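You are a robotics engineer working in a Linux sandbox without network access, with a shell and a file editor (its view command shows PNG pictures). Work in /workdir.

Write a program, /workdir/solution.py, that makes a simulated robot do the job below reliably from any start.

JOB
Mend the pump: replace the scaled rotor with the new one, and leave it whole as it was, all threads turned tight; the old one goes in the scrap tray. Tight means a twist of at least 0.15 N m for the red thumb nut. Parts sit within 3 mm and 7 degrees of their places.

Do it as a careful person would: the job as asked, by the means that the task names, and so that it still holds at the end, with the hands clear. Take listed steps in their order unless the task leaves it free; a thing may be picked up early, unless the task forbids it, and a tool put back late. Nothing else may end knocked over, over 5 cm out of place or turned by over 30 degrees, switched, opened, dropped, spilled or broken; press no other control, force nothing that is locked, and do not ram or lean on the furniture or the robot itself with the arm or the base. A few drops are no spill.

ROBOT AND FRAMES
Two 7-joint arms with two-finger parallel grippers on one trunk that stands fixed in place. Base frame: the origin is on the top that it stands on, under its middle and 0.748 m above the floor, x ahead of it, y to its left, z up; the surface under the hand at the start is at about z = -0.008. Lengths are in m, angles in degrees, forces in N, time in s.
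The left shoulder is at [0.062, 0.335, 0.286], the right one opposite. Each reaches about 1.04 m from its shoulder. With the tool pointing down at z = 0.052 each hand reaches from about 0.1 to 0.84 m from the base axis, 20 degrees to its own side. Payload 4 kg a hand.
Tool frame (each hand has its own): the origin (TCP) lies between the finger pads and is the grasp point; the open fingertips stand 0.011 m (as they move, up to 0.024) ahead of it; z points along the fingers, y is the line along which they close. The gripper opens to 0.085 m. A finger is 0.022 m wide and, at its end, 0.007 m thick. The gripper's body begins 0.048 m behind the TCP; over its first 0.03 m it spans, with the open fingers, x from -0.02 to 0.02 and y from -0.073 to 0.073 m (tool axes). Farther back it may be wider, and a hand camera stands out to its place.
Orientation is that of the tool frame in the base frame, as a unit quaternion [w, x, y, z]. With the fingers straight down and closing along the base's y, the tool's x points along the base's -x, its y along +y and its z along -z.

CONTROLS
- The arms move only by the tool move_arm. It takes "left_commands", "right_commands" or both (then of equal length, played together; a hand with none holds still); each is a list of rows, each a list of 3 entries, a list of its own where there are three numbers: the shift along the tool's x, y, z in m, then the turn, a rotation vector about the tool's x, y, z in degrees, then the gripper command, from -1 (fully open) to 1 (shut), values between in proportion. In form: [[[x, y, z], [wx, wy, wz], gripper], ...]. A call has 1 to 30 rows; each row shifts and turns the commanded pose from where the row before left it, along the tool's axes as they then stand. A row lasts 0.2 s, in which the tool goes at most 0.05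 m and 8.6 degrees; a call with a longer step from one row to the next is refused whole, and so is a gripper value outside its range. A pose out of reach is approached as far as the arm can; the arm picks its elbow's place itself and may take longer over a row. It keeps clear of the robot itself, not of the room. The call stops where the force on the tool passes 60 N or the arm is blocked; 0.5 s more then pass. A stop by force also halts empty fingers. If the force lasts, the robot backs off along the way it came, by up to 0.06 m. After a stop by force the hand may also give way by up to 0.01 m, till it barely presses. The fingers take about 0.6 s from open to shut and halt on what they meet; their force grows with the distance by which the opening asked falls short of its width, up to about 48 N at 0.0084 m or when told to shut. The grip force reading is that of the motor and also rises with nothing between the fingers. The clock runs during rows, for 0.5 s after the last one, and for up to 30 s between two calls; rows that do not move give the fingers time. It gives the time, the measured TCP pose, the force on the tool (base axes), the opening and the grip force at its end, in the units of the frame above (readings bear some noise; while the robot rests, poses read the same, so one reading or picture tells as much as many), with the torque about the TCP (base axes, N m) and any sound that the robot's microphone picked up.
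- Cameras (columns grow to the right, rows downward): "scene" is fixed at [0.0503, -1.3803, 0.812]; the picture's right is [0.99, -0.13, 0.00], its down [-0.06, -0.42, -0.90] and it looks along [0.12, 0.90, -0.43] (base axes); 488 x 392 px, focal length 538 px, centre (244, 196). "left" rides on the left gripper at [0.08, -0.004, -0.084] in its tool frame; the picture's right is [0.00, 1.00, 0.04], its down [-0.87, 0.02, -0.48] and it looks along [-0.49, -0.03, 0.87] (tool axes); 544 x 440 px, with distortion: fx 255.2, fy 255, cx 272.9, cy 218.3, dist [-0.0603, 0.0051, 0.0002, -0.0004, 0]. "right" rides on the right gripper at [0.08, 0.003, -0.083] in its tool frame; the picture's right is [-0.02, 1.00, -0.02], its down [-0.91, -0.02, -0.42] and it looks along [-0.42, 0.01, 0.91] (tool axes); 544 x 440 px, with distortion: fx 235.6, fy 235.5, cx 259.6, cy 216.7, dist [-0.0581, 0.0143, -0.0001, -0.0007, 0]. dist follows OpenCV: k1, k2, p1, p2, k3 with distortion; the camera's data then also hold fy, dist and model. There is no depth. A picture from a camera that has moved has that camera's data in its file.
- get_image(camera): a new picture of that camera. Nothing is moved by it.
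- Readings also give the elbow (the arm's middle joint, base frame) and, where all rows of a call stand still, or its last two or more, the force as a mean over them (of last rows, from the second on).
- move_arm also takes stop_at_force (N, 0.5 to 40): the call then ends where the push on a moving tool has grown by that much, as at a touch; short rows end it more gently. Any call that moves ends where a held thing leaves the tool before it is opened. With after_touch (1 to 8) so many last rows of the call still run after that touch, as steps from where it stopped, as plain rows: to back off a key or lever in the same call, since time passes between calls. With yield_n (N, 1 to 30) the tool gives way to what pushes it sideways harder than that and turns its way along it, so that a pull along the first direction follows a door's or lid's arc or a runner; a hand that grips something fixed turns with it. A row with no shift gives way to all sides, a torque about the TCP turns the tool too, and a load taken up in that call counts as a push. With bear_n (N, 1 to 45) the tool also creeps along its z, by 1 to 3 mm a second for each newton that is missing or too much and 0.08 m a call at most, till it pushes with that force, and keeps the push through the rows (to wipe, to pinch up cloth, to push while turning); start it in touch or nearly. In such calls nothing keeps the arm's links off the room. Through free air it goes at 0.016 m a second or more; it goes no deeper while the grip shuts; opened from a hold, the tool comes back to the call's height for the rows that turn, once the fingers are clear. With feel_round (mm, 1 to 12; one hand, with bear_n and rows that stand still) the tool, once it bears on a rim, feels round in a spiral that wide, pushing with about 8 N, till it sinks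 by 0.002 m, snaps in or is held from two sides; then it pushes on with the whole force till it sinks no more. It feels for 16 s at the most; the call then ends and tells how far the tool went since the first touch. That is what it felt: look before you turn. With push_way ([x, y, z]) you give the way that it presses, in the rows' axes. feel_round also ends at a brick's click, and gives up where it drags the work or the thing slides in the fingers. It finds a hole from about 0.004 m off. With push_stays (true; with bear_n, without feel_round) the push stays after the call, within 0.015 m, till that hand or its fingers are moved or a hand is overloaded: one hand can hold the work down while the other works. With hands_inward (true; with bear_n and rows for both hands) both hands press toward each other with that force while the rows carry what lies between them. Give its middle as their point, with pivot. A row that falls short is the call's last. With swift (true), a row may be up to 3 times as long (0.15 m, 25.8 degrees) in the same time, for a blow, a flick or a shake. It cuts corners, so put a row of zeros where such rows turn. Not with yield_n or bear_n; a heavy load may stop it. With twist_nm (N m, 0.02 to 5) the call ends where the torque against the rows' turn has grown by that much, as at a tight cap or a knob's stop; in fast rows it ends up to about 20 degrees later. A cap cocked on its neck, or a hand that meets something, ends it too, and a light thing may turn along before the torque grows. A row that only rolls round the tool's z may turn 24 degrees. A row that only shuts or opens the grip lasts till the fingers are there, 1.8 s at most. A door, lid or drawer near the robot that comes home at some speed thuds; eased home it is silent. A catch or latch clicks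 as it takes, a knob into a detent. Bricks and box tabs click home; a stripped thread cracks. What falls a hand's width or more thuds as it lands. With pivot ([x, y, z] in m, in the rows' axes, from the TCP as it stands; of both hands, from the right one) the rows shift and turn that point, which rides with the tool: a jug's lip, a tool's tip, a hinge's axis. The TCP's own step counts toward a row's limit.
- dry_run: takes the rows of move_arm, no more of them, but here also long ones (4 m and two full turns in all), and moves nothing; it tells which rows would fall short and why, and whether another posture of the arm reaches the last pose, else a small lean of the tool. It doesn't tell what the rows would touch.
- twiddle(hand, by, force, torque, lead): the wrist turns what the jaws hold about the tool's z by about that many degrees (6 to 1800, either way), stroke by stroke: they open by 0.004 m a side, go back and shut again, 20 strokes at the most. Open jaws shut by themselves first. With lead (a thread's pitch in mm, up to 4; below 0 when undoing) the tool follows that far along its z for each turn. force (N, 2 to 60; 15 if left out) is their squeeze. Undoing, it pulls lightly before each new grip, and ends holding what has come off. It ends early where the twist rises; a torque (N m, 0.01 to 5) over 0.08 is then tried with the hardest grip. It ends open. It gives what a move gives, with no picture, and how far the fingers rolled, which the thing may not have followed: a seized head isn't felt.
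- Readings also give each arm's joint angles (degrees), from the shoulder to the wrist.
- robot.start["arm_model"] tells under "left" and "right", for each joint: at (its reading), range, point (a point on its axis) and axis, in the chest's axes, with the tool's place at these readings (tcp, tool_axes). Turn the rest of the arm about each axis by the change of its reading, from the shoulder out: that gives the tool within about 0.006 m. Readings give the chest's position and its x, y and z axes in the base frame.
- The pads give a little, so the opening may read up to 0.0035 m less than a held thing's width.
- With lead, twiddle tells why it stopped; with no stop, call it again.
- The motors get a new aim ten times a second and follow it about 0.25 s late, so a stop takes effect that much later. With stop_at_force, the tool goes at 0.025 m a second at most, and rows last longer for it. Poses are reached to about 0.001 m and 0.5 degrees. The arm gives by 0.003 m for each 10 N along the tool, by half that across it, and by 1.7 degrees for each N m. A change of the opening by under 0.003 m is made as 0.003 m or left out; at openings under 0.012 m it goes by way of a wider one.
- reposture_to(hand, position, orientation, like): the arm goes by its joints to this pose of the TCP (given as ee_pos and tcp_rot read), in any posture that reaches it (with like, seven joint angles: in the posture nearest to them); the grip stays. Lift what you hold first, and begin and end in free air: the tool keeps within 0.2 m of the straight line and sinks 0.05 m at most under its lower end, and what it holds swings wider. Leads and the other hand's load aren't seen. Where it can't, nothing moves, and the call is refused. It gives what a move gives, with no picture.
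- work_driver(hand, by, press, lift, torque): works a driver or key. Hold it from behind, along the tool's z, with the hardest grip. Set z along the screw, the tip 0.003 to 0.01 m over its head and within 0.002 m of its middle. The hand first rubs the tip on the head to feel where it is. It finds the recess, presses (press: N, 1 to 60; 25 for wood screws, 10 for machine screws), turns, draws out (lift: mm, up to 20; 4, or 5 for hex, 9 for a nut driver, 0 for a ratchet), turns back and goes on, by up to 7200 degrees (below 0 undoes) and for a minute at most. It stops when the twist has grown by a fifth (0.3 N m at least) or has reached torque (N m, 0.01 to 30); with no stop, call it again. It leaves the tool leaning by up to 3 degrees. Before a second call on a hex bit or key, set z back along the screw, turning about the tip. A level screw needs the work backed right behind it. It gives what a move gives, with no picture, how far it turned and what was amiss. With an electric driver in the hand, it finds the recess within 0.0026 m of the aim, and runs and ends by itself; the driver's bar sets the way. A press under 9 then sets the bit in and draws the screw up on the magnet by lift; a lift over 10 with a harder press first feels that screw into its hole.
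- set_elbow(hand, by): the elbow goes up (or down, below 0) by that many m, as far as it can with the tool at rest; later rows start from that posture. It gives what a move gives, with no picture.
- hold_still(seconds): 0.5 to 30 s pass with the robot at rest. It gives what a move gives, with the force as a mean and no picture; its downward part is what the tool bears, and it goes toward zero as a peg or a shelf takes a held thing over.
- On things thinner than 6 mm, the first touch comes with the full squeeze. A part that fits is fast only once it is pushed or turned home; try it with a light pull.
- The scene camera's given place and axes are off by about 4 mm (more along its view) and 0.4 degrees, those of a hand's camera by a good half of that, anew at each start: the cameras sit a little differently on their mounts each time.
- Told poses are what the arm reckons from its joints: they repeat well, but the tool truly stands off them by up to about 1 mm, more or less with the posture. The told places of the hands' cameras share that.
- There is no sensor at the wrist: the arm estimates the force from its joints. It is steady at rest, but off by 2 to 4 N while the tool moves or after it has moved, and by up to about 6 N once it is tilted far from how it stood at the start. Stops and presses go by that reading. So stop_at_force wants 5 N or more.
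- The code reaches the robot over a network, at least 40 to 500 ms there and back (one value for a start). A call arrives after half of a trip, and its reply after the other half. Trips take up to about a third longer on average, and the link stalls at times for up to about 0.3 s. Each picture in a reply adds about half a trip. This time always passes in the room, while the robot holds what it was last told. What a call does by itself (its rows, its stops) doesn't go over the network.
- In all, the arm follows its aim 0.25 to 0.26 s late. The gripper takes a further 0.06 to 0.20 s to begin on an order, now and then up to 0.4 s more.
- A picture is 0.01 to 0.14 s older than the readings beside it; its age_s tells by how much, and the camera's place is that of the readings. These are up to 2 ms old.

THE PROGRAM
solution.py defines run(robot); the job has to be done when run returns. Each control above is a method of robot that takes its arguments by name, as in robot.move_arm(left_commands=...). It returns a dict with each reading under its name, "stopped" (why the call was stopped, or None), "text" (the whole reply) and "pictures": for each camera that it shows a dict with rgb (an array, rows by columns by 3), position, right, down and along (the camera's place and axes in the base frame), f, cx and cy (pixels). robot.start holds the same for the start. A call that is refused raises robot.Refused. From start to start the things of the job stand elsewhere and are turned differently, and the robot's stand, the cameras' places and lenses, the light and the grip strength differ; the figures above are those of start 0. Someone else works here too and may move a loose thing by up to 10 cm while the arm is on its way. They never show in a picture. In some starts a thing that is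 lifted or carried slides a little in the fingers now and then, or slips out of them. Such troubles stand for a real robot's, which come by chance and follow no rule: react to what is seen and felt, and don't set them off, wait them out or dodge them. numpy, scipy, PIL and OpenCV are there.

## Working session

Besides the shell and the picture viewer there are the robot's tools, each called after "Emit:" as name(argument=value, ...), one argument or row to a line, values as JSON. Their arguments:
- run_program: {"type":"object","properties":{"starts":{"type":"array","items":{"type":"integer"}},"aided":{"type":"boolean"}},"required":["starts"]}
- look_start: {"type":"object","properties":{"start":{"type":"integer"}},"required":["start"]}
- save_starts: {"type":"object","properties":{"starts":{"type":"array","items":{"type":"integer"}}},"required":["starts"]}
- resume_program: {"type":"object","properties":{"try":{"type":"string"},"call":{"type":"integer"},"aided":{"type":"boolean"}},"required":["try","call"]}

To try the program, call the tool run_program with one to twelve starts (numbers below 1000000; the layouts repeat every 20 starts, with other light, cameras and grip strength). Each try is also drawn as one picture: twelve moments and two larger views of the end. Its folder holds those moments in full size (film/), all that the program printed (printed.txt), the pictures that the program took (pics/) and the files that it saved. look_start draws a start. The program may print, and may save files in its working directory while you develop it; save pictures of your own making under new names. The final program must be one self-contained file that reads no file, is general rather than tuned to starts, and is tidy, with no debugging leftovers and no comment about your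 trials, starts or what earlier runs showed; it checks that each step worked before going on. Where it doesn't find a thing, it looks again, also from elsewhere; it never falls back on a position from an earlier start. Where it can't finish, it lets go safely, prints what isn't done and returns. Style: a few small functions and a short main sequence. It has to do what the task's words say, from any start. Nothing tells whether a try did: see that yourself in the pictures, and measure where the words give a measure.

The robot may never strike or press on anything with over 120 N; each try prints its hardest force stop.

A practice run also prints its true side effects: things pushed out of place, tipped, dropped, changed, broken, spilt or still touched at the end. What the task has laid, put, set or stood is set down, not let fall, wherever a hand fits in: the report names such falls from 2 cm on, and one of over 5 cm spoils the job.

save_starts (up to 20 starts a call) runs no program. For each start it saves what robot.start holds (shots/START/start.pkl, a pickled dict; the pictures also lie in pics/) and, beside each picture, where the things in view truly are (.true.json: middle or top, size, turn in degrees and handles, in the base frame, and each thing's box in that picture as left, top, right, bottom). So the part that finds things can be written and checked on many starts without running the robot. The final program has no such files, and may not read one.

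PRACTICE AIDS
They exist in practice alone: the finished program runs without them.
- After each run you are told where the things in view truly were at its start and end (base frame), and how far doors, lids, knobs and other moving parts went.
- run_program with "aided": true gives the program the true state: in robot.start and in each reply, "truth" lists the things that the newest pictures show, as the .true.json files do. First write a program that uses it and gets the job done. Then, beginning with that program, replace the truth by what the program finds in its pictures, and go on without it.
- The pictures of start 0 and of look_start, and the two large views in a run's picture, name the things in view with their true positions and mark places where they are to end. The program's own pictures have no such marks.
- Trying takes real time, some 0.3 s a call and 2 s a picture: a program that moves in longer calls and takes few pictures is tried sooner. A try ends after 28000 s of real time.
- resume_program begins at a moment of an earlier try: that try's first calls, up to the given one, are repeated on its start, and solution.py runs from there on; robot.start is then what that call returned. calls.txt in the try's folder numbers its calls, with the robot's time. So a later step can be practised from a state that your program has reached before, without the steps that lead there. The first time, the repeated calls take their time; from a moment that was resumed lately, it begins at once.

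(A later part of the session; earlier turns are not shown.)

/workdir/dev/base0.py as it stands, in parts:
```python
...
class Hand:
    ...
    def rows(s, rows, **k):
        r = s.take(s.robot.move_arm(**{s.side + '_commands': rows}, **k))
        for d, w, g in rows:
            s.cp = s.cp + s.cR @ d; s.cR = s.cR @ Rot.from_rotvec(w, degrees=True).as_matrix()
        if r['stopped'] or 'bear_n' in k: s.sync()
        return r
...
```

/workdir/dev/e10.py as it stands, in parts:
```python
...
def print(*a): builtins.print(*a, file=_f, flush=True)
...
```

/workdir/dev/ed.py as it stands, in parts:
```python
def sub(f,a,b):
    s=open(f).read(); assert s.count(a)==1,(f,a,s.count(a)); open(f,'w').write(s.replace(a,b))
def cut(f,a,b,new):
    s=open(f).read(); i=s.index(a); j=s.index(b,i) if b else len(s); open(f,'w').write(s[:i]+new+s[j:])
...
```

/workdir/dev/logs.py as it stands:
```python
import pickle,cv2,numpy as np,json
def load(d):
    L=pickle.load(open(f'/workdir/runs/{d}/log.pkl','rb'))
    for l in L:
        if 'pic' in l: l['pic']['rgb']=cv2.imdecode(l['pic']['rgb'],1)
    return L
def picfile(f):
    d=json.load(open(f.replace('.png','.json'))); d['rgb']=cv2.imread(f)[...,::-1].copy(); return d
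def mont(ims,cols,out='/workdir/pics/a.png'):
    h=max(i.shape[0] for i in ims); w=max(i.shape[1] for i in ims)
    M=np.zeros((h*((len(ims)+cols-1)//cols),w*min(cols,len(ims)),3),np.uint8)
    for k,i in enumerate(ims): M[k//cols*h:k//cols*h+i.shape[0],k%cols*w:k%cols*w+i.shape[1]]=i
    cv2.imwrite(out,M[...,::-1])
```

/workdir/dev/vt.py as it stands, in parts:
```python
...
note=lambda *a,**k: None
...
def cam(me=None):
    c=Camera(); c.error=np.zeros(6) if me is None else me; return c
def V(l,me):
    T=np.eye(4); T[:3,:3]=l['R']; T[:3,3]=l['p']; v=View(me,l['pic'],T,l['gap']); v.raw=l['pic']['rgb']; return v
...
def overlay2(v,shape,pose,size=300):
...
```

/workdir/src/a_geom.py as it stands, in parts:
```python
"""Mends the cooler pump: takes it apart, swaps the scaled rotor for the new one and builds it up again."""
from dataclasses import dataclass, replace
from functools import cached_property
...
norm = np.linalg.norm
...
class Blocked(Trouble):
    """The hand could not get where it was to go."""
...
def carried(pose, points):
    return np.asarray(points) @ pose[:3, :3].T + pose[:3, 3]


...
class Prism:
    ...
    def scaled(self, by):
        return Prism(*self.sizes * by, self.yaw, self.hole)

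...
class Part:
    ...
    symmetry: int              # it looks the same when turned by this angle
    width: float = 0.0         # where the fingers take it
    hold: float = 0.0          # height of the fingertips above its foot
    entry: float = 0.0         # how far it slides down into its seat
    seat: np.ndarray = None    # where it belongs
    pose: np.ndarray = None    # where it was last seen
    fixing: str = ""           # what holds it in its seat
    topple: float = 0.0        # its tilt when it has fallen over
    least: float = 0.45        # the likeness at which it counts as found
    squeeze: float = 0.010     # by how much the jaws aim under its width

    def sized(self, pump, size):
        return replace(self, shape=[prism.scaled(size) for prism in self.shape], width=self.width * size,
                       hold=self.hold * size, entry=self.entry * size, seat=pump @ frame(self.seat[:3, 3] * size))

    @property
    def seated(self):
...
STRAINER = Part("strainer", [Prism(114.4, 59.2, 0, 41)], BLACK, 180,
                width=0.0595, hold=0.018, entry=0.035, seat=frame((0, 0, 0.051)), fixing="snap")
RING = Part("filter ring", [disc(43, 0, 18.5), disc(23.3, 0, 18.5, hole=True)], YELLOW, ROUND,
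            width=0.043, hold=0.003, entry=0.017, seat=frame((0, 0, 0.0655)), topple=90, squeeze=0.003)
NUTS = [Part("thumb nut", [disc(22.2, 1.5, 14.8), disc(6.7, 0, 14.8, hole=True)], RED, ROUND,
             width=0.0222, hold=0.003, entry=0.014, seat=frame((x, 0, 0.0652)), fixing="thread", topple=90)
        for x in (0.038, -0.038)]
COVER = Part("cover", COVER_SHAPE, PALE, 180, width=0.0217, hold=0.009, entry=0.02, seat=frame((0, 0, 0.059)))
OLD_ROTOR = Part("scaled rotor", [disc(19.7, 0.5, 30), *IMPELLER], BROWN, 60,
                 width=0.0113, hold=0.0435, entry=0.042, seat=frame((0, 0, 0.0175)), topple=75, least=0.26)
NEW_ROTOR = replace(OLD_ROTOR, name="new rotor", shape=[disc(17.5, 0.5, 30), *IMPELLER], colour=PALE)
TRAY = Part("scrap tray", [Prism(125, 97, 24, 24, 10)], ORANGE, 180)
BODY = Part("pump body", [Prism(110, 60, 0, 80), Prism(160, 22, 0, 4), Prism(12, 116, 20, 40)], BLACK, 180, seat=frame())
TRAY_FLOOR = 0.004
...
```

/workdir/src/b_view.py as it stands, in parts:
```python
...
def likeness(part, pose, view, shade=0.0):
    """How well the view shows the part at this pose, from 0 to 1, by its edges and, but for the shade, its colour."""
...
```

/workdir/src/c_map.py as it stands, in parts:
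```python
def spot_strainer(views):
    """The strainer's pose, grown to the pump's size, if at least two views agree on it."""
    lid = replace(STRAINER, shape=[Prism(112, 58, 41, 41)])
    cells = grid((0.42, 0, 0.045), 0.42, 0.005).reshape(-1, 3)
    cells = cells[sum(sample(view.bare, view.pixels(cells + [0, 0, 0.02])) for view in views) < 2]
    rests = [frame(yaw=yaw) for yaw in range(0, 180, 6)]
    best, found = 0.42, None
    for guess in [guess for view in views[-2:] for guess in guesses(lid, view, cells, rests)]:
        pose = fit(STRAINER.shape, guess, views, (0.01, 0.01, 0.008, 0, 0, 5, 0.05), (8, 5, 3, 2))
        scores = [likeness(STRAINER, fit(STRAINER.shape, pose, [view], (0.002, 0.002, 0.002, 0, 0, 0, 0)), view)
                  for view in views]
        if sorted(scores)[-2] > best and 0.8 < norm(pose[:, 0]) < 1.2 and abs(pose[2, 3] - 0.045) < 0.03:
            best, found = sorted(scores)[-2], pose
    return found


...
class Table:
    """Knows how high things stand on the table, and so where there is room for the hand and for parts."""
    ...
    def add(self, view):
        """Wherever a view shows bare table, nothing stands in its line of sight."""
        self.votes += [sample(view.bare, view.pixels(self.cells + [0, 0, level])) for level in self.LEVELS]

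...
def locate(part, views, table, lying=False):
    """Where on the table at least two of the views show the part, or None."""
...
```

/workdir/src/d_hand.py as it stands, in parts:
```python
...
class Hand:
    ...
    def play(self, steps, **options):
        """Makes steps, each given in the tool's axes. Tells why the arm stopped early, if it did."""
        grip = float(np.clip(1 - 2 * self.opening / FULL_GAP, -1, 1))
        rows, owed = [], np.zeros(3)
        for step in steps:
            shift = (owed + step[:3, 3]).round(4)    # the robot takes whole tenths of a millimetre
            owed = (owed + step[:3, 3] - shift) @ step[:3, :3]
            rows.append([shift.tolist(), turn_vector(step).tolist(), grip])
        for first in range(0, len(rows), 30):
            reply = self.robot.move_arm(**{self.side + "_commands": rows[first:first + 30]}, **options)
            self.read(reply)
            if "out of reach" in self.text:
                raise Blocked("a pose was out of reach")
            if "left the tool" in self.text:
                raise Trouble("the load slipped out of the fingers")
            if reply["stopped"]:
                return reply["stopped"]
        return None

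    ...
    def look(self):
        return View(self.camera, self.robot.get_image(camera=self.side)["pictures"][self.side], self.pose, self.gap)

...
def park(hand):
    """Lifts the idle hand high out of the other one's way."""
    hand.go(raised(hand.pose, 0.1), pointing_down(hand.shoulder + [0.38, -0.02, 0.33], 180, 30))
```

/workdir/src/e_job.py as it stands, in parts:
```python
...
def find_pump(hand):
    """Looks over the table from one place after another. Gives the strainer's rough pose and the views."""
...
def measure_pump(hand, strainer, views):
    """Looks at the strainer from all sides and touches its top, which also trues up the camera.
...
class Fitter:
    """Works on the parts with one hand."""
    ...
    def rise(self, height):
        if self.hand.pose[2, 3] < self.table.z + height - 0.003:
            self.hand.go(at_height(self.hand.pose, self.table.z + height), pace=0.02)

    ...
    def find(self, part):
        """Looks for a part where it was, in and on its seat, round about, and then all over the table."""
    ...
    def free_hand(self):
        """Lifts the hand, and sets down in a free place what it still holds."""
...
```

```bash
cd /workdir && sed -n 1,330p src/e_job.py
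```

```text
# ---------------------------------------------------------------- getting to know the pump

LOOKOUTS = [(0.5, -0.02, 115), (0.25, -0.08, 105), (0.28, 0.1, 125), (0.3, 0.15, 30), (0.45, 0.0, -60),
            (0.55, -0.2, 30), (0.25, -0.2, 0), (0.3, -0.3, -100), (0.5, -0.3, -60)]    # x, y and the wrist's twist


def find_pump(hand):
    """Looks over the table from one place after another. Gives the strainer's rough pose and the views."""
    views = []
    hand.go(at_height(hand.pose, 0.36))
    for *place, twist in LOOKOUTS:
        hand.go(*hand.swing(hand.over(place, 0.35, twist)))
        views.append(hand.look())
        if len(views) > 2 and (strainer := spot_strainer(views)) is not None:
            return strainer, views
    raise Trouble("the pump was not found")


def touch_top(hand, top, facing):
    """Feels by how much a surface lies above where it was seen. Also gives a view from close by."""
    hand.opening = 0.02
    touch = raised(pointing_down(top, facing), fingertip(hand.opening))
    hand.go(*hand.swing(raised(touch, 0.045)), raised(touch, 0.02))
    view = hand.look()
    if not hand.lower(raised(touch, -0.02)):
        raise Trouble("the pump was not felt where it was seen")
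    rise = hand.pose[2, 3] - touch[2, 3]
    hand.go(raised(touch, 0.04))
    return rise, view


def measure_pump(hand, strainer, views):
    """Looks at the strainer from all sides and touches its top, which also trues up the camera.

    Gives the pose of the pump's foot and the pump's size against the nominal one.
    """
    mount = 0.0015, 0.0015, 0.004, 0.3, 0.3, 0.3
    for height, twist in ((0.27, 120), (0.27, 0), (0.27, -120), (0.12, -90), (0.12, 0), (0.12, 90)):
        hand.go(*hand.swing(hand.over(strainer[:3, 3], strainer[2, 3] + height, twist)))
        views.append(hand.look())
    strainer = fit(STRAINER.shape, strainer, views[-6:], (0.01, 0.01, 0.01, 0, 0, 5, 0.05), (10, 6, 4, 2, 1.5), mount)
    top = carried(strainer, [0, 0, STRAINER.shape[0].top])
    facing = hand.outward(top) + wrapped(heading(strainer) - hand.outward(top), 180)
    rise, close = touch_top(hand, top, facing)
    hand.camera.error = np.zeros(6)
    strainer = fit(STRAINER.shape, raised(strainer, rise), views[-6:] + [close],
                   (0.003, 0.003, 0.0001, 0, 0, 2, 0.02), (12, 8, 5, 3, 2, 1.5), mount)
    size = norm(strainer[:, 0])
    note('pump', strainer[:3, 3], size, rise, hand.camera.error, likeness(STRAINER, strainer, close))
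    foot = strainer[:3, 3] - [0, 0, STRAINER.seat[2, 3] * size]
    return frame(foot, facing + wrapped(heading(strainer) - facing, 180)), size


# ---------------------------------------------------------------- threads

STROKE = 220
TIGHT = 0.2


def wind_back(hand, nut, way):
    """Rolls the open hand back for a new stroke that way (1 tightens) and grips the nut again."""
    hand.roll(hand.wrist - way * STROKE / 2)
    hand.jaws(nut.width - nut.squeeze)


def loosen_grip(hand, nut):
    """Opens the fingers just clear of the nut, and tells what twist they put on it until then."""
    gripping = hand.torque
    hand.jaws(nut.width + 0.0065)
    return gripping - hand.torque


def comes_off(hand):
    """Whether the hand follows a light pull upward. If not, it eases back."""
    before = hand.pose[2, 3]
    for pull in 0.003, 0.006:
        hand.play([frame((0, 0, -0.003)), frame()])
        if hand.pose[2, 3] - before < 0.65 * pull:
            hand.play([frame((0, 0, pull))])
            return False
    return True


def unscrew(hand, nut):
    """Turns the nut back until it can be lifted."""
    loosen_grip(hand, nut)
    for _ in range(16):
        wind_back(hand, nut, -1)
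        hand.roll(-STROKE, THREAD_PITCH)
        if comes_off(hand):
            return
        loosen_grip(hand, nut)
    raise Trouble("a thumb nut did not come off")


def screw_tight(hand, nut):
    """Turns the nut down until it has borne enough twist twice. Only a reading at rest can be trusted for that."""
    twists = []
    loosen_grip(hand, nut)
    for _ in range(36):
        wind_back(hand, nut, 1)
        hand.roll(STROKE, THREAD_PITCH, twist_nm=0.3)
        hand.roll(8, pace=2, rest=2)
        twists.append(loosen_grip(hand, nut))
        if sum(twist > TIGHT for twist in twists[-5:]) > 1:
            note('twists', np.round(twists, 2))
            return
    raise Trouble("a thumb nut did not get tight")


# ---------------------------------------------------------------- choosing grips, places and ways

class Planner:
    """Weighs poses of the hand against the room on the table and the arm's reach."""

    def __init__(self, hand, table, pump):
        self.hand, self.table, self.pump = hand, table, pump
        self.shunned = []    # tool poses at which the hand was blocked

    def strain(self, tools):
        nearness = [0.04 - norm((tools - pose) * [0.04, 0.04, 0.15, 1], axis=(1, 2)) for pose in self.shunned]
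        return np.max([self.hand.strain(tools), self.hand.strain(raised(tools, 0.06)), *nearness], axis=0)

    def awkwardness(self, tools, gap, part):
        return 300 * (self.table.crowding(tools, hand_balls(gap), part) ** 2).sum(1) + 2000 * self.strain(tools)

    def way(self, goal, load):
        """Poses on a way to the goal that bends round what is tall."""
        bends = np.array([0, 0.06, -0.06, 0.12, -0.12])
        ways = [self.hand.swing(goal, bend) for bend in bends]
        costs = np.split(self.awkwardness(np.vstack(ways), self.hand.opening, load), np.cumsum([len(way) for way in ways]))
        return ways[np.argmin([cost.max() + cost.mean() + abs(bend) for cost, bend in zip(costs, bends)])]

    def plan(self, part, grasps, targets, costs=0.0, spins=None):
        """The least awkward way to bring the part to one of the targets: (grasp, width, target), or None."""
        spins, plans = part.spins[:spins], []
        for pose, width in grasps:
            takes, puts = part.pose @ spins @ pose, targets @ pose
            tools = np.vstack([takes, puts])
            awkward = self.awkwardness(tools, width + 0.018, part) + (180 - tilt(tools)) / 10
            rolling = np.abs(self.hand.twist(takes)[:, None] - self.hand.twist(puts)) + np.abs(self.hand.twist(puts)) / 3
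            total = awkward[:len(takes), None] + awkward[len(takes):] + costs + rolling / 1500
            take, put = np.unravel_index(total.argmin(), total.shape)
            if self.strain(np.array([takes[take], puts[put]])).max() < 0.003:
                plans.append((total.min(), spins[take] @ pose, width, targets[put] @ inv(spins[take])))
        note('plan', part.name, [(round(float(p[0]), 1), round(180 - tilt(p[1])), round(p[2] * 1e3), round(tilt(p[3]))) for p in sorted(plans, key=lambda p: p[0])[:4]])
        return min(plans, key=lambda plan: plan[0])[1:] if plans else None

    def plan_aside(self, part, grasps, spins=None):
        """A way to a free place near the pump, where the part is easy to take again. It stands there if it can."""
        places = self.table.open_cells(self.pump[:3, 3], 0.36, 0.015)
        offside = (np.abs(norm((places - self.hand.shoulder)[:, :2], axis=1) - 0.48) - 0.13).clip(0)
        remote = norm(places - self.pump[:3, 3], axis=1) + 2 * self.table.beyond_known(places) + 4 * offside
        turns = heading(self.pump) + np.arange(-135, 181, 45)
        spots = (np.array([frame(place) for place in places])[:, None] @ [frame(yaw=turn) for turn in turns]).reshape(-1, 4, 4)
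        targets, costs = [], []
        for lying in {False, part.lying}:
            pose, width = (part.lying_grasps() if lying else part.grasps(False))[0]
            footprint = np.vstack([carried(part.rest(lying), outline(part.shape))[::6, :2], [0, 0]])
            crowding = self.table.crowding(spots, np.insert(footprint, [2, 2], [0.015, 0.012], axis=1), part).max(1)
            targets.append(spots @ part.rest(lying))
            costs.append(np.repeat(remote, len(turns)) + 1500 * crowding ** 2 + 9 * lying
                         + self.awkwardness(targets[-1] @ pose, width + 0.018, part) / 2)
        return self.plan(part, grasps, np.vstack(targets), np.hstack(costs), spins)


# ---------------------------------------------------------------- finding, taking and putting

class Fitter:
    """Works on the parts with one hand."""

    def __init__(self, hand, table, pump):
        self.hand, self.table, self.planner = hand, table, Planner(hand, table, pump)
        self.load, self.held, self.goal = None, None, None

    def rise(self, height):
        if self.hand.pose[2, 3] < self.table.z + height - 0.003:
            self.hand.go(at_height(self.hand.pose, self.table.z + height), pace=0.02)

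    def travel(self, goal):
        """Goes up, across above everything, and down to the goal."""
        if norm((goal - self.hand.pose)[:2, 3]) > 0.008 or norm(turn_vector(inv(goal) @ self.hand.pose)) > 10:
            clear = 0.1 + (0.03 if self.load is None else norm(carried(self.held, outline(self.load.shape))[:, 2:], axis=1).max())
            self.rise(clear)
            self.hand.go(*self.planner.way(at_height(goal, max(self.table.z + clear, goal[2, 3])), self.load))
        if distance(goal, self.hand.pose) > 0.002:
            self.hand.go(goal, pace=0.02)

    def look_down(self, place, height, twist):
        self.travel(self.hand.over(place, self.table.z + height, twist))
        view = self.hand.look()
        self.table.add(view)
        return view

    def sees(self, part, view):
        """Whether the view shows the part about where it was. Notes its exact pose if so."""
        on_thread = part.seated and part.fixing == "thread"
        slack = (0.0007, 0.0007, 0.002, 0, 0, 0, 0) if on_thread else (0.002, 0.002, 0, 0, 0, 4, 0)
        yaws = (0, 20, -20) if part.symmetry == 60 and not part.lying else (0,)
        score, pose = best_fit(part, [part.pose @ frame(yaw=yaw) for yaw in yaws], view, slack, 0.3 if part.seated else 0.7)
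        note('sees', part.name, round(score, 2), ((pose - part.pose)[:3, 3] * 1e3).round(1), part=part, pose=pose)
        if score < 0.7 * part.least:
            return False
        part.pose = pose
        return True

    def find(self, part):
        """Looks for a part where it was, in and on its seat, round about, and then all over the table."""
        last = part.pose
        likely = [last] if part.seat is None else [last, part.seat, raised(part.seat, part.entry)]
        for part.pose in likely * (last is not None):
            if self.sees(part, self.look_down(part.pose[:3, 3], 0.17, 0)):
                return
        part.pose, views = last, []
        near = [] if last is None else [(*last[:2, 3], twist) for twist in (-110, 0, 110)]
        for *place, twist in near + LOOKOUTS:
            views.append(self.look_down(place, 0.28, twist))
            for lying in {False, part.topple > 0}:
                if len(views) > 1 and (pose := locate(part, views[-3:], self.table, lying)) is not None:
                    part.pose = pose
                    return
        raise Trouble(f"the {part.name} was not found")

    def reach_for(self, part, pose, width):
        """Brings the open fingers round the part, watching on the way that it stays where it was."""
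        hand, planned = self.hand, part.pose
        hand.opening, self.goal = min(FULL_GAP, width + 0.018), part.pose @ pose
        for height in 0.075, 0.028:
            self.travel(raised(part.pose @ pose, height))
            if not self.sees(part, hand.look()) or norm((part.pose - planned) * [0.03, 0.03, 0.03, 1]) > 0.008:
                raise Trouble(f"the {part.name} is not where it was")
        if hand.lower(raised(part.pose @ pose, 0.02), part.pose @ pose, force=8):
            raise Blocked(f"the fingers met something beside the {part.name}")

    def grip(self, part, width):
        self.hand.jaws(max(0.0, width - part.squeeze))
        if abs(self.hand.gap - width) > 0.0045:
            self.hand.jaws(width + 0.018)
            raise Trouble(f"the fingers missed the {part.name}")
        self.load, self.held = part, inv(self.hand.pose) @ part.pose

    def sees_load(self, slack=(0.0007, 0.0005, 0.003, 0, 1, 1, 0), slides=(0, 0.005, -0.005, 0.01)):
        """Whether the load shows between the fingers. Notes how it lies there if so."""
        part, expected = self.load, self.hand.pose @ self.held
        score, pose = best_fit(part, [raised(expected, -slide) for slide in slides], self.hand.look(), slack, 0.8)
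        note('hold', part.name, round(score, 2), ((inv(self.hand.pose) @ pose - self.held)[:3, 3] * 1e3).round(1), round(tilt(pose), 1), part=part, pose=pose)
        if score < 0.4 * part.least:
            return False
        self.held = inv(self.hand.pose) @ pose
        return True

    def take(self, part, pose, width):
        self.reach_for(part, pose, width)
        self.grip(part, width)
        self.sees_load((0.001, 0.001, 0, 0, 0, 2, 0), (0,))
        if part.seated and part.fixing == "thread":
            unscrew(self.hand, part)
        self.hand.go(raised(self.hand.pose, part.entry if part.seated else 0.012), pace=0.005)

    def settle(self, goal, entry):
        """Lowers the load till it bears, feeling for the way in if need be. Tells whether it got down to the goal."""
        hand = self.hand
        touched = hand.lower(raised(goal, entry + 0.006)) or hand.lower(raised(goal, entry + 0.002), raised(goal, -0.008))
        note('put', self.load.name, touched, ((hand.pose - goal)[:3, 3] * 1e3).round(1))
        if entry and hand.pose[2, 3] > goal[2, 3] + 0.004:
            hand.play([frame()] * 5, bear_n=8, feel_round=3)
            touched = hand.lower(raised(hand.pose, 0.004), at_height(hand.pose, goal[2, 3] - 0.008))
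            note('FELT', self.load.name, touched, ((hand.pose - goal)[:3, 3] * 1e3).round(1))
        return touched and hand.pose[2, 3] < goal[2, 3] + 0.004

    def put(self, target, entry=0.0):
        """Sets the load down at the target, lets go and sees that it stays there."""
        hand, part, self.goal = self.hand, self.load, target @ inv(self.held)
        self.travel(raised(self.goal, entry + 0.018))
        if not self.sees_load():
            raise Trouble(f"the {part.name} is not in the fingers as it was")
        if not self.settle(target @ inv(self.held), entry):
            raise Blocked(f"the {part.name} did not come to rest in its place")
        part.pose, self.load = frame((hand.pose @ self.held - target)[:3, 3] * [1, 1, 0]) @ target, None
        hand.jaws(hand.gap + 0.016)
        hand.go(raised(hand.pose, 0.05), pace=0.015)
        if not self.sees(part, hand.look()):
            raise Trouble(f"the {part.name} did not stay in its place")

    def carry(self, part, plan, entry=0.0):
        if plan is None:
            raise Trouble(f"the arm cannot reach with the {part.name}")
        pose, width, target = plan
        if self.load is None:
            self.take(part, pose, width)
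        self.put(target, entry)

    def free_hand(self):
        """Lifts the hand, and sets down in a free place what it still holds."""
        self.rise(0.15)
        if self.load is not None and (self.sees_load() or self.hand.gap > self.hand.opening + 0.004):
            self.load.pose = self.hand.pose @ self.held
            self.carry(self.load, self.planner.plan_aside(self.load, [(inv(self.held), self.hand.gap)], spins=1))
            self.rise(0.15)
        self.load = None
        self.hand.jaws(FULL_GAP)

    def persist(self, step, part, *more):
        """Tries a step again where it fails, after freeing the hand and finding the part anew."""
        self.planner.shunned.clear()
        for tried in range(TRIES):
            try:
                if tried:
                    self.free_hand()
                    self.find(part)
                return step(part, *more)
            except Trouble as trouble:
                note('TROUBLE', trouble)
                if tried == TRIES - 1:
                    raise
                if isinstance(trouble, Blocked) and self.goal is not None and norm((self.goal - part.seat)[:2, 3]) > 0.01:
                    self.planner.shunned.append(self.goal)

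    # ------------------------------------------------------------ the steps of the job

    def set_aside(self, part):
        grasps = part.lying_grasps() if part.lying else part.grasps(not part.seated)
        self.carry(part, self.planner.plan_aside(part, grasps, 1 if part.seated else None))

    def bring(self, part, planning, entry=0.0):
        """Carries the part as planned, by way of better places while no single grip will do."""
        for _ in range(3):
            if (plan := planning()) is not None:
```

```bash
cd /workdir && sed -n '331,$p' src/e_job.py
```

```text
                break
            self.set_aside(part)
        self.carry(part, plan, entry)

    def scrap(self, part, tray):
        def planning():
            grasps = part.lying_grasps() if part.lying else part.grasps(not part.seated)
            spots = np.array([tray.pose @ frame((0, 0, TRAY_FLOOR), yaw) for yaw in range(0, 360, 15)])
            return self.planner.plan(part, grasps, spots @ part.rest(part.lying), spins=1 if part.seated else None)

        def scrapped():
            self.find(tray)
            middle = carried(inv(tray.pose) @ part.pose, outline(part.shape)).mean(0)
            return (np.abs(middle[:2]) < tray.shape[0].core).all()

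        if not scrapped():
            self.bring(part, planning)
            if not scrapped():
                raise Trouble(f"the {part.name} is not in the {tray.name}")

    def put_in(self, part):
        def planning():
            seats = raised(part.seat, THREAD_LENGTH * (part.fixing == "thread")) @ part.spins
            turned = 1 - np.eye(len(seats))
            return None if part.lying else self.planner.plan(part, part.grasps(False), seats, 20 * turned)

        if not part.seated:
            self.bring(part, planning, part.entry)
        if not part.seated:
            raise Trouble(f"the {part.name} is not in its seat")

    def put_on(self, part, base):
        """Puts a part on the middle of another one, which has some play in its own seat."""
        self.find(base)
        part.seat[:2, 3] = base.pose[:2, 3]
        self.put_in(part)

    def screw_on(self, nut):
        self.put_in(nut)
        self.hand.opening = nut.width + 0.012
        self.travel(frame(nut.pose[:3, 3], heading(nut.seat)) @ nut.grasps(False)[0][0])
        screw_tight(self.hand, nut)
        self.hand.go(raised(self.hand.pose, 0.05), pace=0.015)
        nut.pose = nut.seat
        if not self.sees(nut, self.hand.look()) or distance(nut.pose, nut.seat) > 0.003:
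            raise Trouble("a thumb nut is not down on the cover")

    def snap_on(self, part):
        """Puts the part on and presses on its top, harder and harder, until it snaps home."""
        self.put_in(part)
        hand = self.hand
        pose, hand.opening = grasp(part.shape[0].top, 0.02, 0)
        home = part.seat @ pose
        self.travel(raised(home, 0.015))
        hand.lower(raised(home, -0.01))
        for _ in range(16):
            if "snap" in hand.text or hand.push > 50:
                break
            hand.play([frame((0, 0, 0.003)), frame(), frame()])
        snapped = "snap" in hand.text or hand.pose[2, 3] < home[2, 3]
        note('pressed', snapped, hand.push, ((hand.pose - home)[:3, 3] * 1e3).round(1))
        hand.go(raised(hand.pose, 0.08), pace=0.015)
        if not (snapped and self.sees(part, hand.look())):
            raise Trouble(f"the {part.name} did not snap on")


TRIES = 7


def run(robot):
    hand, idle = Hand(robot, "right"), Hand(robot, "left")
    park(idle)
    rough, views = find_pump(hand)
    pump, size = measure_pump(hand, rough, views)
    parts = [part.sized(pump, size) for part in (BODY, OLD_ROTOR, STRAINER, RING, *NUTS, COVER)]
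    for part in parts:
        part.pose = part.seat.copy()
    body, old, strainer, ring, *nuts, cover = parts
    new, tray = NEW_ROTOR.sized(pump, size), replace(TRAY)
    table = Table(pump[2, 3], [*hand.posts, hand.shoulder[:2]], [*parts, new, tray])
    for view in views:
        table.add(view)
    fitter = Fitter(hand, table, pump)
    for part in tray, new:
        part.pose = locate(part, views, table)
        if part.pose is None:
            fitter.find(part)
    for part in strainer, ring, *nuts, cover:
        fitter.persist(fitter.set_aside, part)
    fitter.persist(fitter.scrap, old, tray)
    for part in new, cover:
        fitter.persist(fitter.put_in, part)
    for nut in nuts[::-1]:
        fitter.persist(fitter.screw_on, nut)
    fitter.persist(fitter.put_on, ring, cover)
    fitter.persist(fitter.snap_on, strainer)
    fitter.rise(0.22)
    note('DONE', hand.look() and '')
```

```bash
cd /workdir && cat dev/build.py dev/ed.py dev/vt.py dev/t7.py dev/t8.py dev/tr.sh dev/lg.sh dev/show.py; ls runs | tail -30
```

```text
import glob,sys,re
final=len(sys.argv)>1 and sys.argv[1]=='final'
s=''.join(open(f).read() for f in sorted(glob.glob('/workdir/src/[a-y]_*.py')))
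if final: s=''.join(l for l in s.splitlines(True) if not re.match(r'\s*note\(',l))
else: s+=open('/workdir/src/z_dev.py').read()+''.join(open(f).read() for f in sys.argv[1:])
compile(s,'s','exec'); open('/workdir/solution.py','w').write(s); print(len(s.splitlines()),'lines')
def sub(f,a,b):
    s=open(f).read(); assert s.count(a)==1,(f,a,s.count(a)); open(f,'w').write(s.replace(a,b))
def cut(f,a,b,new):
    s=open(f).read(); i=s.index(a); j=s.index(b,i) if b else len(s); open(f,'w').write(s[:i]+new+s[j:])
A,B,C,D,E=['/workdir/src/'+n for n in ('a_geom.py','b_view.py','c_map.py','d_hand.py','e_job.py')]
import sys,glob; sys.path.insert(0,'/workdir/dev')
from logs import *
for f in sorted(glob.glob('/workdir/src/[a-y]_*.py')): exec(compile(open(f).read(),f,'exec'))
note=lambda *a,**k: None
np.set_printoptions(suppress=True,precision=4,linewidth=200)
RUNS=[d.split('/')[-2] for d in sorted(glob.glob('/workdir/runs/01[12]_*/log.pkl'))]
def cam(me=None):
    c=Camera(); c.error=np.zeros(6) if me is None else me; return c
def V(l,me):
    T=np.eye(4); T[:3,:3]=l['R']; T[:3,3]=l['p']; v=View(me,l['pic'],T,l['gap']); v.raw=l['pic']['rgb']; return v
def truth(L,name,upto=None):
    for l in (L if upto is None else L[:upto+1][::-1]):
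        for t in l['truth'] or []:
            if t['name']==name and 'centre' in t: return t
def tpose(t,s=1): return frame([*t['centre'][:2],t['foot_top_z'][0]],t['yaw'])@np.diag([s,s,s,1])
def overlay(v,shape,pose,size=300,im=None):
    e=v.visible_edges(shape,pose)
    if len(e)==0: return cv2.resize(v.raw,(size,size))
    h,a=v.trace(e,pose); c=(h.real.min()+h.real.max())/2+1j*(h.imag.min()+h.imag.max())/2
    r=max(np.abs((h-c).real).max(),np.abs((h-c).imag).max())*1.2+4; k=size/2/r
    M=np.array([[k,0,size/2-k*c.real],[0,k,size/2-k*c.imag]]); im=cv2.warpAffine(v.raw,M,(size,size),flags=cv2.INTER_CUBIC)
    im=(255*(im/255.)**0.75).astype(np.uint8)
    for p in (h-c)*k+size/2*(1+1j): cv2.circle(im,(int(p.real*16),int(p.imag*16)),20,(0,255,0),-1,cv2.LINE_AA,4)
    return im
def scale_of(p): return norm(p[:3,0])
def overlay2(v,shape,pose,size=300):
    e=v.visible_edges(shape,pose)
    if len(e)==0: return cv2.resize(v.raw,(size,size))
    h,a=v.trace(e,pose); c=(h.real.min()+h.real.max())/2+1j*(h.imag.min()+h.imag.max())/2
    miss,clear=v.edges_near(e,pose,2); ag=(sample(v.grain,h)/a**2).real*np.exp(-miss**2/2)*(clear>0)
    r=max(np.abs((h-c).real).max(),np.abs((h-c).imag).max())*1.2+4; k=size/2/r
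    M=np.array([[k,0,size/2-k*c.real],[0,k,size/2-k*c.imag]]); im=cv2.warpAffine(v.raw,M,(size,size),flags=cv2.INTER_CUBIC)
    im=(255*(im/255.)**0.75).astype(np.uint8)
    for p,g in zip((h-c)*k+size/2*(1+1j),ag): cv2.circle(im,(int(p.real*16),int(p.imag*16)),26,(0,255,0) if g>.35 else (255,0,0) if g<-.15 else (0,0,255),-1,cv2.LINE_AA,4)
    return im
from vt import *
import time
R={}
def note(*a,found=None,**k):
    if found is not None: R['f']=found
import vt; vt.note=note
def rep(tag,part,views,tb,t,**k):
    t0=time.time(); locate(part,views,tb,**k)
    c=lambda q: carried(q,[0,0,max(p.top for p in part.shape)/2]); F=R['f']
    ok=lambda q: norm((c(q)-t['centre'])[:2])<.005 and abs(tilt(q)-t['tilt'])<20
    g=max([(s,q) for s,q in F if ok(q)],key=lambda x:x[0],default=None); b=max([(s,q) for s,q in F if not ok(q)],key=lambda x:x[0],default=None)
    return '%s %s / %s %.0fs'%(tag,'%.2f %s'%(g[0],((c(g[1])-t['centre'])*1e3).round().astype(int)) if g else '----','%.2f d%.0f t%.0f'%(b[0],1e3*norm(c(b[1])-t['centre']),tilt(b[1])) if b else '-',time.time()-t0)
def setup(run):
    L=load(run); me=cam(L[-1]['error']); ts=truth(L,'pump strainer'); size=float([l for l in open('/workdir/runs/%s/out.txt'%run) if ' pump [' in l][0].split(']')[1].split()[0])
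    n=[i for i,l in enumerate(L) if l.get('fits')][0]-1; views=[V(l,me) for l in L[:n]]
    q=L[n+1]['fits'][0][2]; pump=raised(q,-.051*size); body=BODY.sized(pump,size); body.pose=pump
    tb=Table(pump[2,3],[(0,0),(.06,.335),(.06,-.335)],[body])
    for v in views: tb.add(v)
    return L,me,views,tb,pump,size
if __name__=='__main__':
  for run in sys.argv[1:]:
    L,me,views,tb,pump,size=setup(run)
    print(run,rep('new',NEW_ROTOR.sized(pump,size),views,tb,truth(L,'new rotor')),'|',rep('tray',TRAY,views,tb,truth(L,'scrap tray')),'|',*[rep(n,P.sized(pump,size),views[-7:-4],tb,dict(centre=np.zeros(3),tilt=0),lying=True) for n,P in (('Ln',NEW_ROTOR),('Lo',OLD_ROTOR))],flush=True)
    for name,P in (('new rotor',NEW_ROTOR),('scaled rotor',OLD_ROTOR)):
        K=[(l,t) for l in L for t in l['truth'] if t['name']==name and t['tilt']>30][:8]; vs=[V(l,me) for l,t in K]
        for i,(l,t) in list(enumerate(K))[1:6]: print('   ',l['tag'],rep('up',P.sized(pump,size),vs[max(0,i-2):i+1],tb,t),'|',rep('lying',P.sized(pump,size),vs[max(0,i-2):i+1],tb,t,lying=True),flush=True)
from t7 import *
ims=[]
for run,name,P in (('015_start7','scaled rotor',OLD_ROTOR),('015_start8','new rotor',NEW_ROTOR)):
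    L,me,views,tb,pump,size=setup(run); part=P.sized(pump,size)
    K=[(l,t) for l in L for t in l['truth'] if t['name']==name and t['tilt']>30][:8]; vs=[V(l,me) for l,t in K]
    locate(part,vs[:3],tb,True); F=sorted(R['f'],key=lambda x:-x[0]); q=F[0][1]; print(np.round([likeness(part,q,v) for v in vs],2))
    ims+=[overlay2(v,part.shape,q,250) for v in vs[:5]]
    f=[p for s,p in F if distance(p,q)>.03][0]; ims.append(overlay2(vs[2],part.shape,f,250))
mont(ims,6)
#!/bin/bash
# tr.sh runprefix [before] [max]: troubles with context
for d in /workdir/runs/$1*; do echo "== $(basename $d)"; grep -v '^    \.' $d/out.txt | grep -E -m${3:-3} -B${2:-2} 'TROUBLE|FELT' | sed -E 's/ +/ /g; s/np.float64//g; s/array//g' | cut -c1-170; done
#!/bin/bash
# lg.sh run from to
awk -v a=$2 -v b=$3 '{n=$1; gsub(/[#.]/,"",n); if (n+0>=a && n+0<=b) print}' /workdir/runs/$1/out.txt | sed -E 's/ \(right hand\)//; s/the commanded pose is now the measured one/cmd=meas/; s/the force on the tool changed.*asked/FORCE/; s/ +/ /g; s/np.float64//g' | cut -c1-${4:-190}
from vt import *
L=load(sys.argv[1]); ims=[]; full='-f' in sys.argv
ALL={p.name:p for p in (STRAINER,RING,NUTS[0],COVER,OLD_ROTOR,NEW_ROTOR,TRAY)}
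for a in sys.argv[2:]:
    if a=='-f': continue
    if '_' in a: L=load(a); continue
    for l in L:
        if l['tag']==int(a):
            v=V(l,cam(l['error']))
            if l.get('fits') and not full:
                k,name,pose,sizes=l['fits'][-1]; sh=ALL[name].shape
                im=overlay(v,[p.scaled(sizes[0][0]/sh[0].sizes[0]) for p in sh],pose)
            else: im=v.raw.copy()
            cv2.putText(im,a,(3,14),0,.5,(255,255,0)); ims.append(im)
mont(ims,3 if full else 5)
011_start8
011_start9
012_start10
012_start12
012_start13
012_start14
012_start15
012_start16
012_start17
012_start18
012_start19
012_start21
012_start29
012_start51
013_start0
013_start17
014_start17
015_start0
015_start1
015_start2
015_start3
015_start4
015_start5
015_start6
015_start7
015_start8
015_start9
016_start7
017_start0
018_start4
```

```bash
cd /workdir && PYTHONPATH=dev python - <<'EOF'
from ed import *
sub(A,'topple=75, least=0.26)','topple=75, least=0.18)')
sub(A,'ORANGE, 180)\nBODY','ORANGE, 180, least=0.35)\nBODY')
sub(A,'least: float = 0.45 ','least: float = 0.40 ')
sub(C,'best, found = 0.42, None','best, found = 0.38, None')
cut(E,'TRIES = 7\n',None,'''# ---------------------------------------------------------------- the job

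def survey(hand):
    """Finds the pump, the new rotor and the tray. Gives a fitter who knows them, and the things themselves."""
    rough, views = find_pump(hand)
    pump, size = measure_pump(hand, rough, views)
    body, *fitted, new = (part.sized(pump, size) for part in (BODY, STRAINER, RING, *NUTS, COVER, OLD_ROTOR, NEW_ROTOR))
    for part in body, *fitted:
        part.pose = part.seat.copy()
    tray = replace(TRAY)
    table = Table(pump[2, 3], [*hand.posts, hand.shoulder[:2]], [body, *fitted, new, tray])
    for view in views:
        table.add(view)
    fitter = Fitter(hand, table, pump)
    for part in tray, new:
        part.pose = locate(part, views, table)
        if part.pose is None:
            fitter.find(part)
    return fitter, [*fitted, new, tray]


def steps(fitter, things):
    """The steps of the job in their order: what each achieves, its method and the things it works on."""
    strainer, ring, *nuts, cover, old, new, tray = things
    return [*((f"{part.name} off", fitter.set_aside, part) for part in (strainer, ring, *nuts, cover)),
            ("scaled rotor into the scrap tray", fitter.scrap, old, tray),
            ("new rotor into the pump", fitter.put_in, new),
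            ("cover on", fitter.put_in, cover),
            *(("thumb nut on and tight", fitter.screw_on, nut) for nut in nuts[::-1]),
            ("filter ring on", fitter.put_on, ring, cover),
            ("strainer on", fitter.snap_on, strainer)]


def run(robot):
    hand, fitter, to_do = Hand(robot, "right"), None, [("the whole repair",)]
    try:
        park(Hand(robot, "left"))
        fitter, things = survey(hand)
        to_do = steps(fitter, things)
        while to_do:
            fitter.persist(*to_do[0][1:])
            to_do.pop(0)
    except Trouble as trouble:
        print(f"Stopped, as {trouble}. Not done:", "; ".join(step[0] for step in to_do))
    if fitter:
        fitter.withdraw()
    note('DONE' if not to_do else 'FAILED', hand.look() and '')
''')
sub(E,'''class Fitter:
    """Works on the parts with one hand."""
''','''class Fitter:
    """Works on the parts with one hand."""

    TRIES = 7
''')
sub(E,'for tried in range(TRIES)','for tried in range(self.TRIES)')
sub(E,'if tried == TRIES - 1','if tried == self.TRIES - 1')
sub(E,'''    def persist(self''','''    def withdraw(self):
        """Leaves the hand empty and clear of everything."""
        for _ in range(self.TRIES):
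            with suppress(Trouble):
                self.free_hand()
                return self.rise(0.22)
        print("The hand could not be freed.")

    def persist(self''')
sub(A,'from dataclasses','from contextlib import suppress\nfrom dataclasses')
sub(D,'''            reply = self.robot.move_arm(**{self.side + "_commands": rows[first:first + 30]}, **options)
''','''            try:
                reply = self.robot.move_arm(**{self.side + "_commands": rows[first:first + 30]}, **options)
            except self.robot.Refused as refusal:
                raise Blocked(f"a move was refused ({refusal})") from refusal
''')
EOF
python dev/build.py; cat > dev/t9.py <<'EOF'
# replay logged sees/hold fits with the current likeness
from vt import *
import collections
S=collections.defaultdict(list)
ALL={p.name:p for p in (STRAINER,RING,NUTS[0],COVER,OLD_ROTOR,NEW_ROTOR,TRAY)}
for run in sys.argv[1:]:
    L=load(run); me=cam()
    for l in L[:9]: V(l,me)
    for l in L:
        if not l.get('fits'): continue
        me.error=l['error']; v=V(l,me)
        for k,name,pose,sizes in l['fits']:
            P=ALL[name]; s=sizes[-1][0]/P.shape[-1].sizes[0]; part=replace(P,shape=[p.scaled(s) for p in P.shape])
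            key = name.split()[0 if 'rotor' in name else -1]; c=carried(pose,[0,0,max(p.top for p in part.shape)/2])
            ts=[t for t in l['truth'] if key in t['name'] and 'centre' in t and norm(t['centre']-c)<.003]
            seated=k=='sees' and pose[2,3]>L[-1].get('z',0.004)
            S[name,k,bool(ts)].append(likeness(part,pose,v,0.8 if k=='hold' else 0.3 if seated else 0.7))
for k in sorted(S): print(k,len(S[k]),np.percentile(S[k],[0,5,50,95,100]).round(2))
EOF
cd dev; OMP_NUM_THREADS=1 timeout 550 python t9.py 015_start{0,1,2,3,4,5,6,7,8,9}
```

```text
1146 lines
('cover', 'hold', True) 24 [0.3  0.36 0.48 0.55 0.56]
('cover', 'sees', True) 48 [0.45 0.52 0.66 0.77 0.8 ]
('filter ring', 'hold', False) 13 [-0.01 -0.01  0.    0.03  0.04]
('filter ring', 'hold', True) 36 [0.44 0.48 0.59 0.68 0.69]
('filter ring', 'sees', False) 11 [-0.01 -0.    0.    0.02  0.03]
('filter ring', 'sees', True) 82 [0.61 0.67 0.75 0.8  0.81]
('new rotor', 'hold', True) 9 [0.17 0.18 0.27 0.36 0.37]
('new rotor', 'sees', False) 3 [-0.1  -0.1  -0.1  -0.01 -0.  ]
('new rotor', 'sees', True) 111 [0.07 0.14 0.36 0.5  0.52]
('scaled rotor', 'hold', False) 1 [0.25 0.25 0.25 0.25 0.25]
('scaled rotor', 'hold', True) 24 [0.01 0.03 0.17 0.33 0.37]
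('scaled rotor', 'sees', False) 2 [0.01 0.03 0.2  0.37 0.39]
('scaled rotor', 'sees', True) 50 [0.12 0.2  0.36 0.45 0.48]
('scrap tray', 'sees', False) 4 [0.41 0.41 0.43 0.45 0.46]
('scrap tray', 'sees', True) 5 [0.51 0.53 0.68 0.76 0.77]
('strainer', 'hold', True) 22 [0.63 0.65 0.69 0.74 0.78]
('strainer', 'sees', True) 44 [0.6  0.63 0.76 0.8  0.82]
('thumb nut', 'hold', False) 3 [0.29 0.3  0.38 0.39 0.39]
('thumb nut', 'hold', True) 45 [0.21 0.25 0.31 0.38 0.42]
('thumb nut', 'sees', False) 6 [0.52 0.53 0.64 0.68 0.69]
('thumb nut', 'sees', True) 96 [0.45 0.54 0.64 0.74 0.75]
```

```bash
cd /workdir/dev && cat > t10.py <<'EOF'
from vt import *
ALL={p.name:p for p in (OLD_ROTOR,NEW_ROTOR)}
ims=[]
for run in sys.argv[1:]:
    L=load(run); me=cam(); out=[]
    for l in L[:9]: V(l,me)
    for l in L:
        if not l.get('fits') or 'rotor' not in l['fits'][0][1]: continue
        me.error=l['error']; v=V(l,me)
        for k,name,pose,sizes in l['fits']:
            P=ALL[name]; s=sizes[-1][0]/P.shape[-1].sizes[0]; part=replace(P,shape=[p.scaled(s) for p in P.shape])
            sc=likeness(part,pose,v,0.8 if k=='hold' else 0.3 if pose[2,3]>.004 else 0.7); 
            out.append('%s%s%d:%.2f'%(name[0],k[0],(v.tool[2,3]-pose[2,3])*1e3,sc))
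            if sc<(.09 if k=='hold' else .17) and len(out)<16: 
                im=overlay2(v,part.shape,pose,250); cv2.putText(im,run[-1]+' '+out[-1],(3,14),0,.5,(255,255,0)); ims.append(im)
    print(run[-1],*out[:15])
mont(ims[:18],6)
EOF
OMP_NUM_THREADS=1 timeout 550 python t10.py 015_start{0,1,2,3,4,5,6,7,8,9}
```

```text
0 ss142:0.25 ss95:0.29 ss68:0.12 sh67:0.05 sh66:0.17 ss118:0.39 ns143:0.41 ns96:0.45 ns67:0.33 nh67:0.27 nh68:0.17 ns117:0.35
1 ss141:0.44 ss94:0.40 ss66:0.23 sh66:0.09 sh66:0.14 ss116:0.37 ss116:0.46 ss70:0.45 ss41:0.41 sh41:0.32 sh44:0.25 ss96:0.44 ns140:0.39 ns93:0.42 ns66:0.10
2 ss141:0.38 ss93:0.34 ss65:0.23 sh66:0.05 sh64:0.17 ss116:0.31 ns116:0.34 ns69:0.40 ns42:0.38 nh42:0.33 nh47:0.37 ns96:0.39 ns140:0.32 ns94:0.21 ns65:0.07
3 ss142:0.40 ss95:0.36 ss68:0.20 sh68:0.01 sh67:0.21 ss118:0.32 ss118:0.45 ss70:0.37 ss43:0.34 sh43:0.32 sh44:0.37 ss93:0.48 ns142:0.34 ns95:0.35 ns67:0.32
4 ss139:0.31 ss92:0.35 ss63:0.22 sh64:0.03 sh66:0.26 ss114:0.39 ns137:0.37 ns126:0.52 ns126:0.52 ns149:0.45 ns149:0.48 ns149:0.48 ns149:0.49 ns149:0.50 ns148:0.49
5 ss145:0.45 ss98:0.37 ss70:0.25 sh70:0.09 sh72:0.28 ss120:0.37 ss119:0.31 ss73:0.44 ss44:0.40 sh45:0.28 sh45:0.19 ss95:0.36 ns145:0.52 ns98:0.49 ns70:0.22
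6 ss141:0.32 ss94:0.31 ss65:0.17 sh66:0.09 sh65:0.30 ss115:0.38 ns141:0.37 ns94:0.38 ns66:0.13 ns148:0.38 ns141:0.41 ns94:0.29 ns66:0.18 ns149:0.37 ns140:0.42
7 ss145:0.41 ss97:0.38 ss69:0.21 sh69:0.06 ss150:0.01
8 ss140:0.31 ss93:0.32 ss65:0.20 sh65:0.07 sh66:0.21 ss115:0.28 ss116:0.20 ss69:0.36 ss41:0.43 sh42:0.33 sh41:0.30 ss92:0.37 ns140:0.28 ns93:0.32 ns65:0.30
9
```

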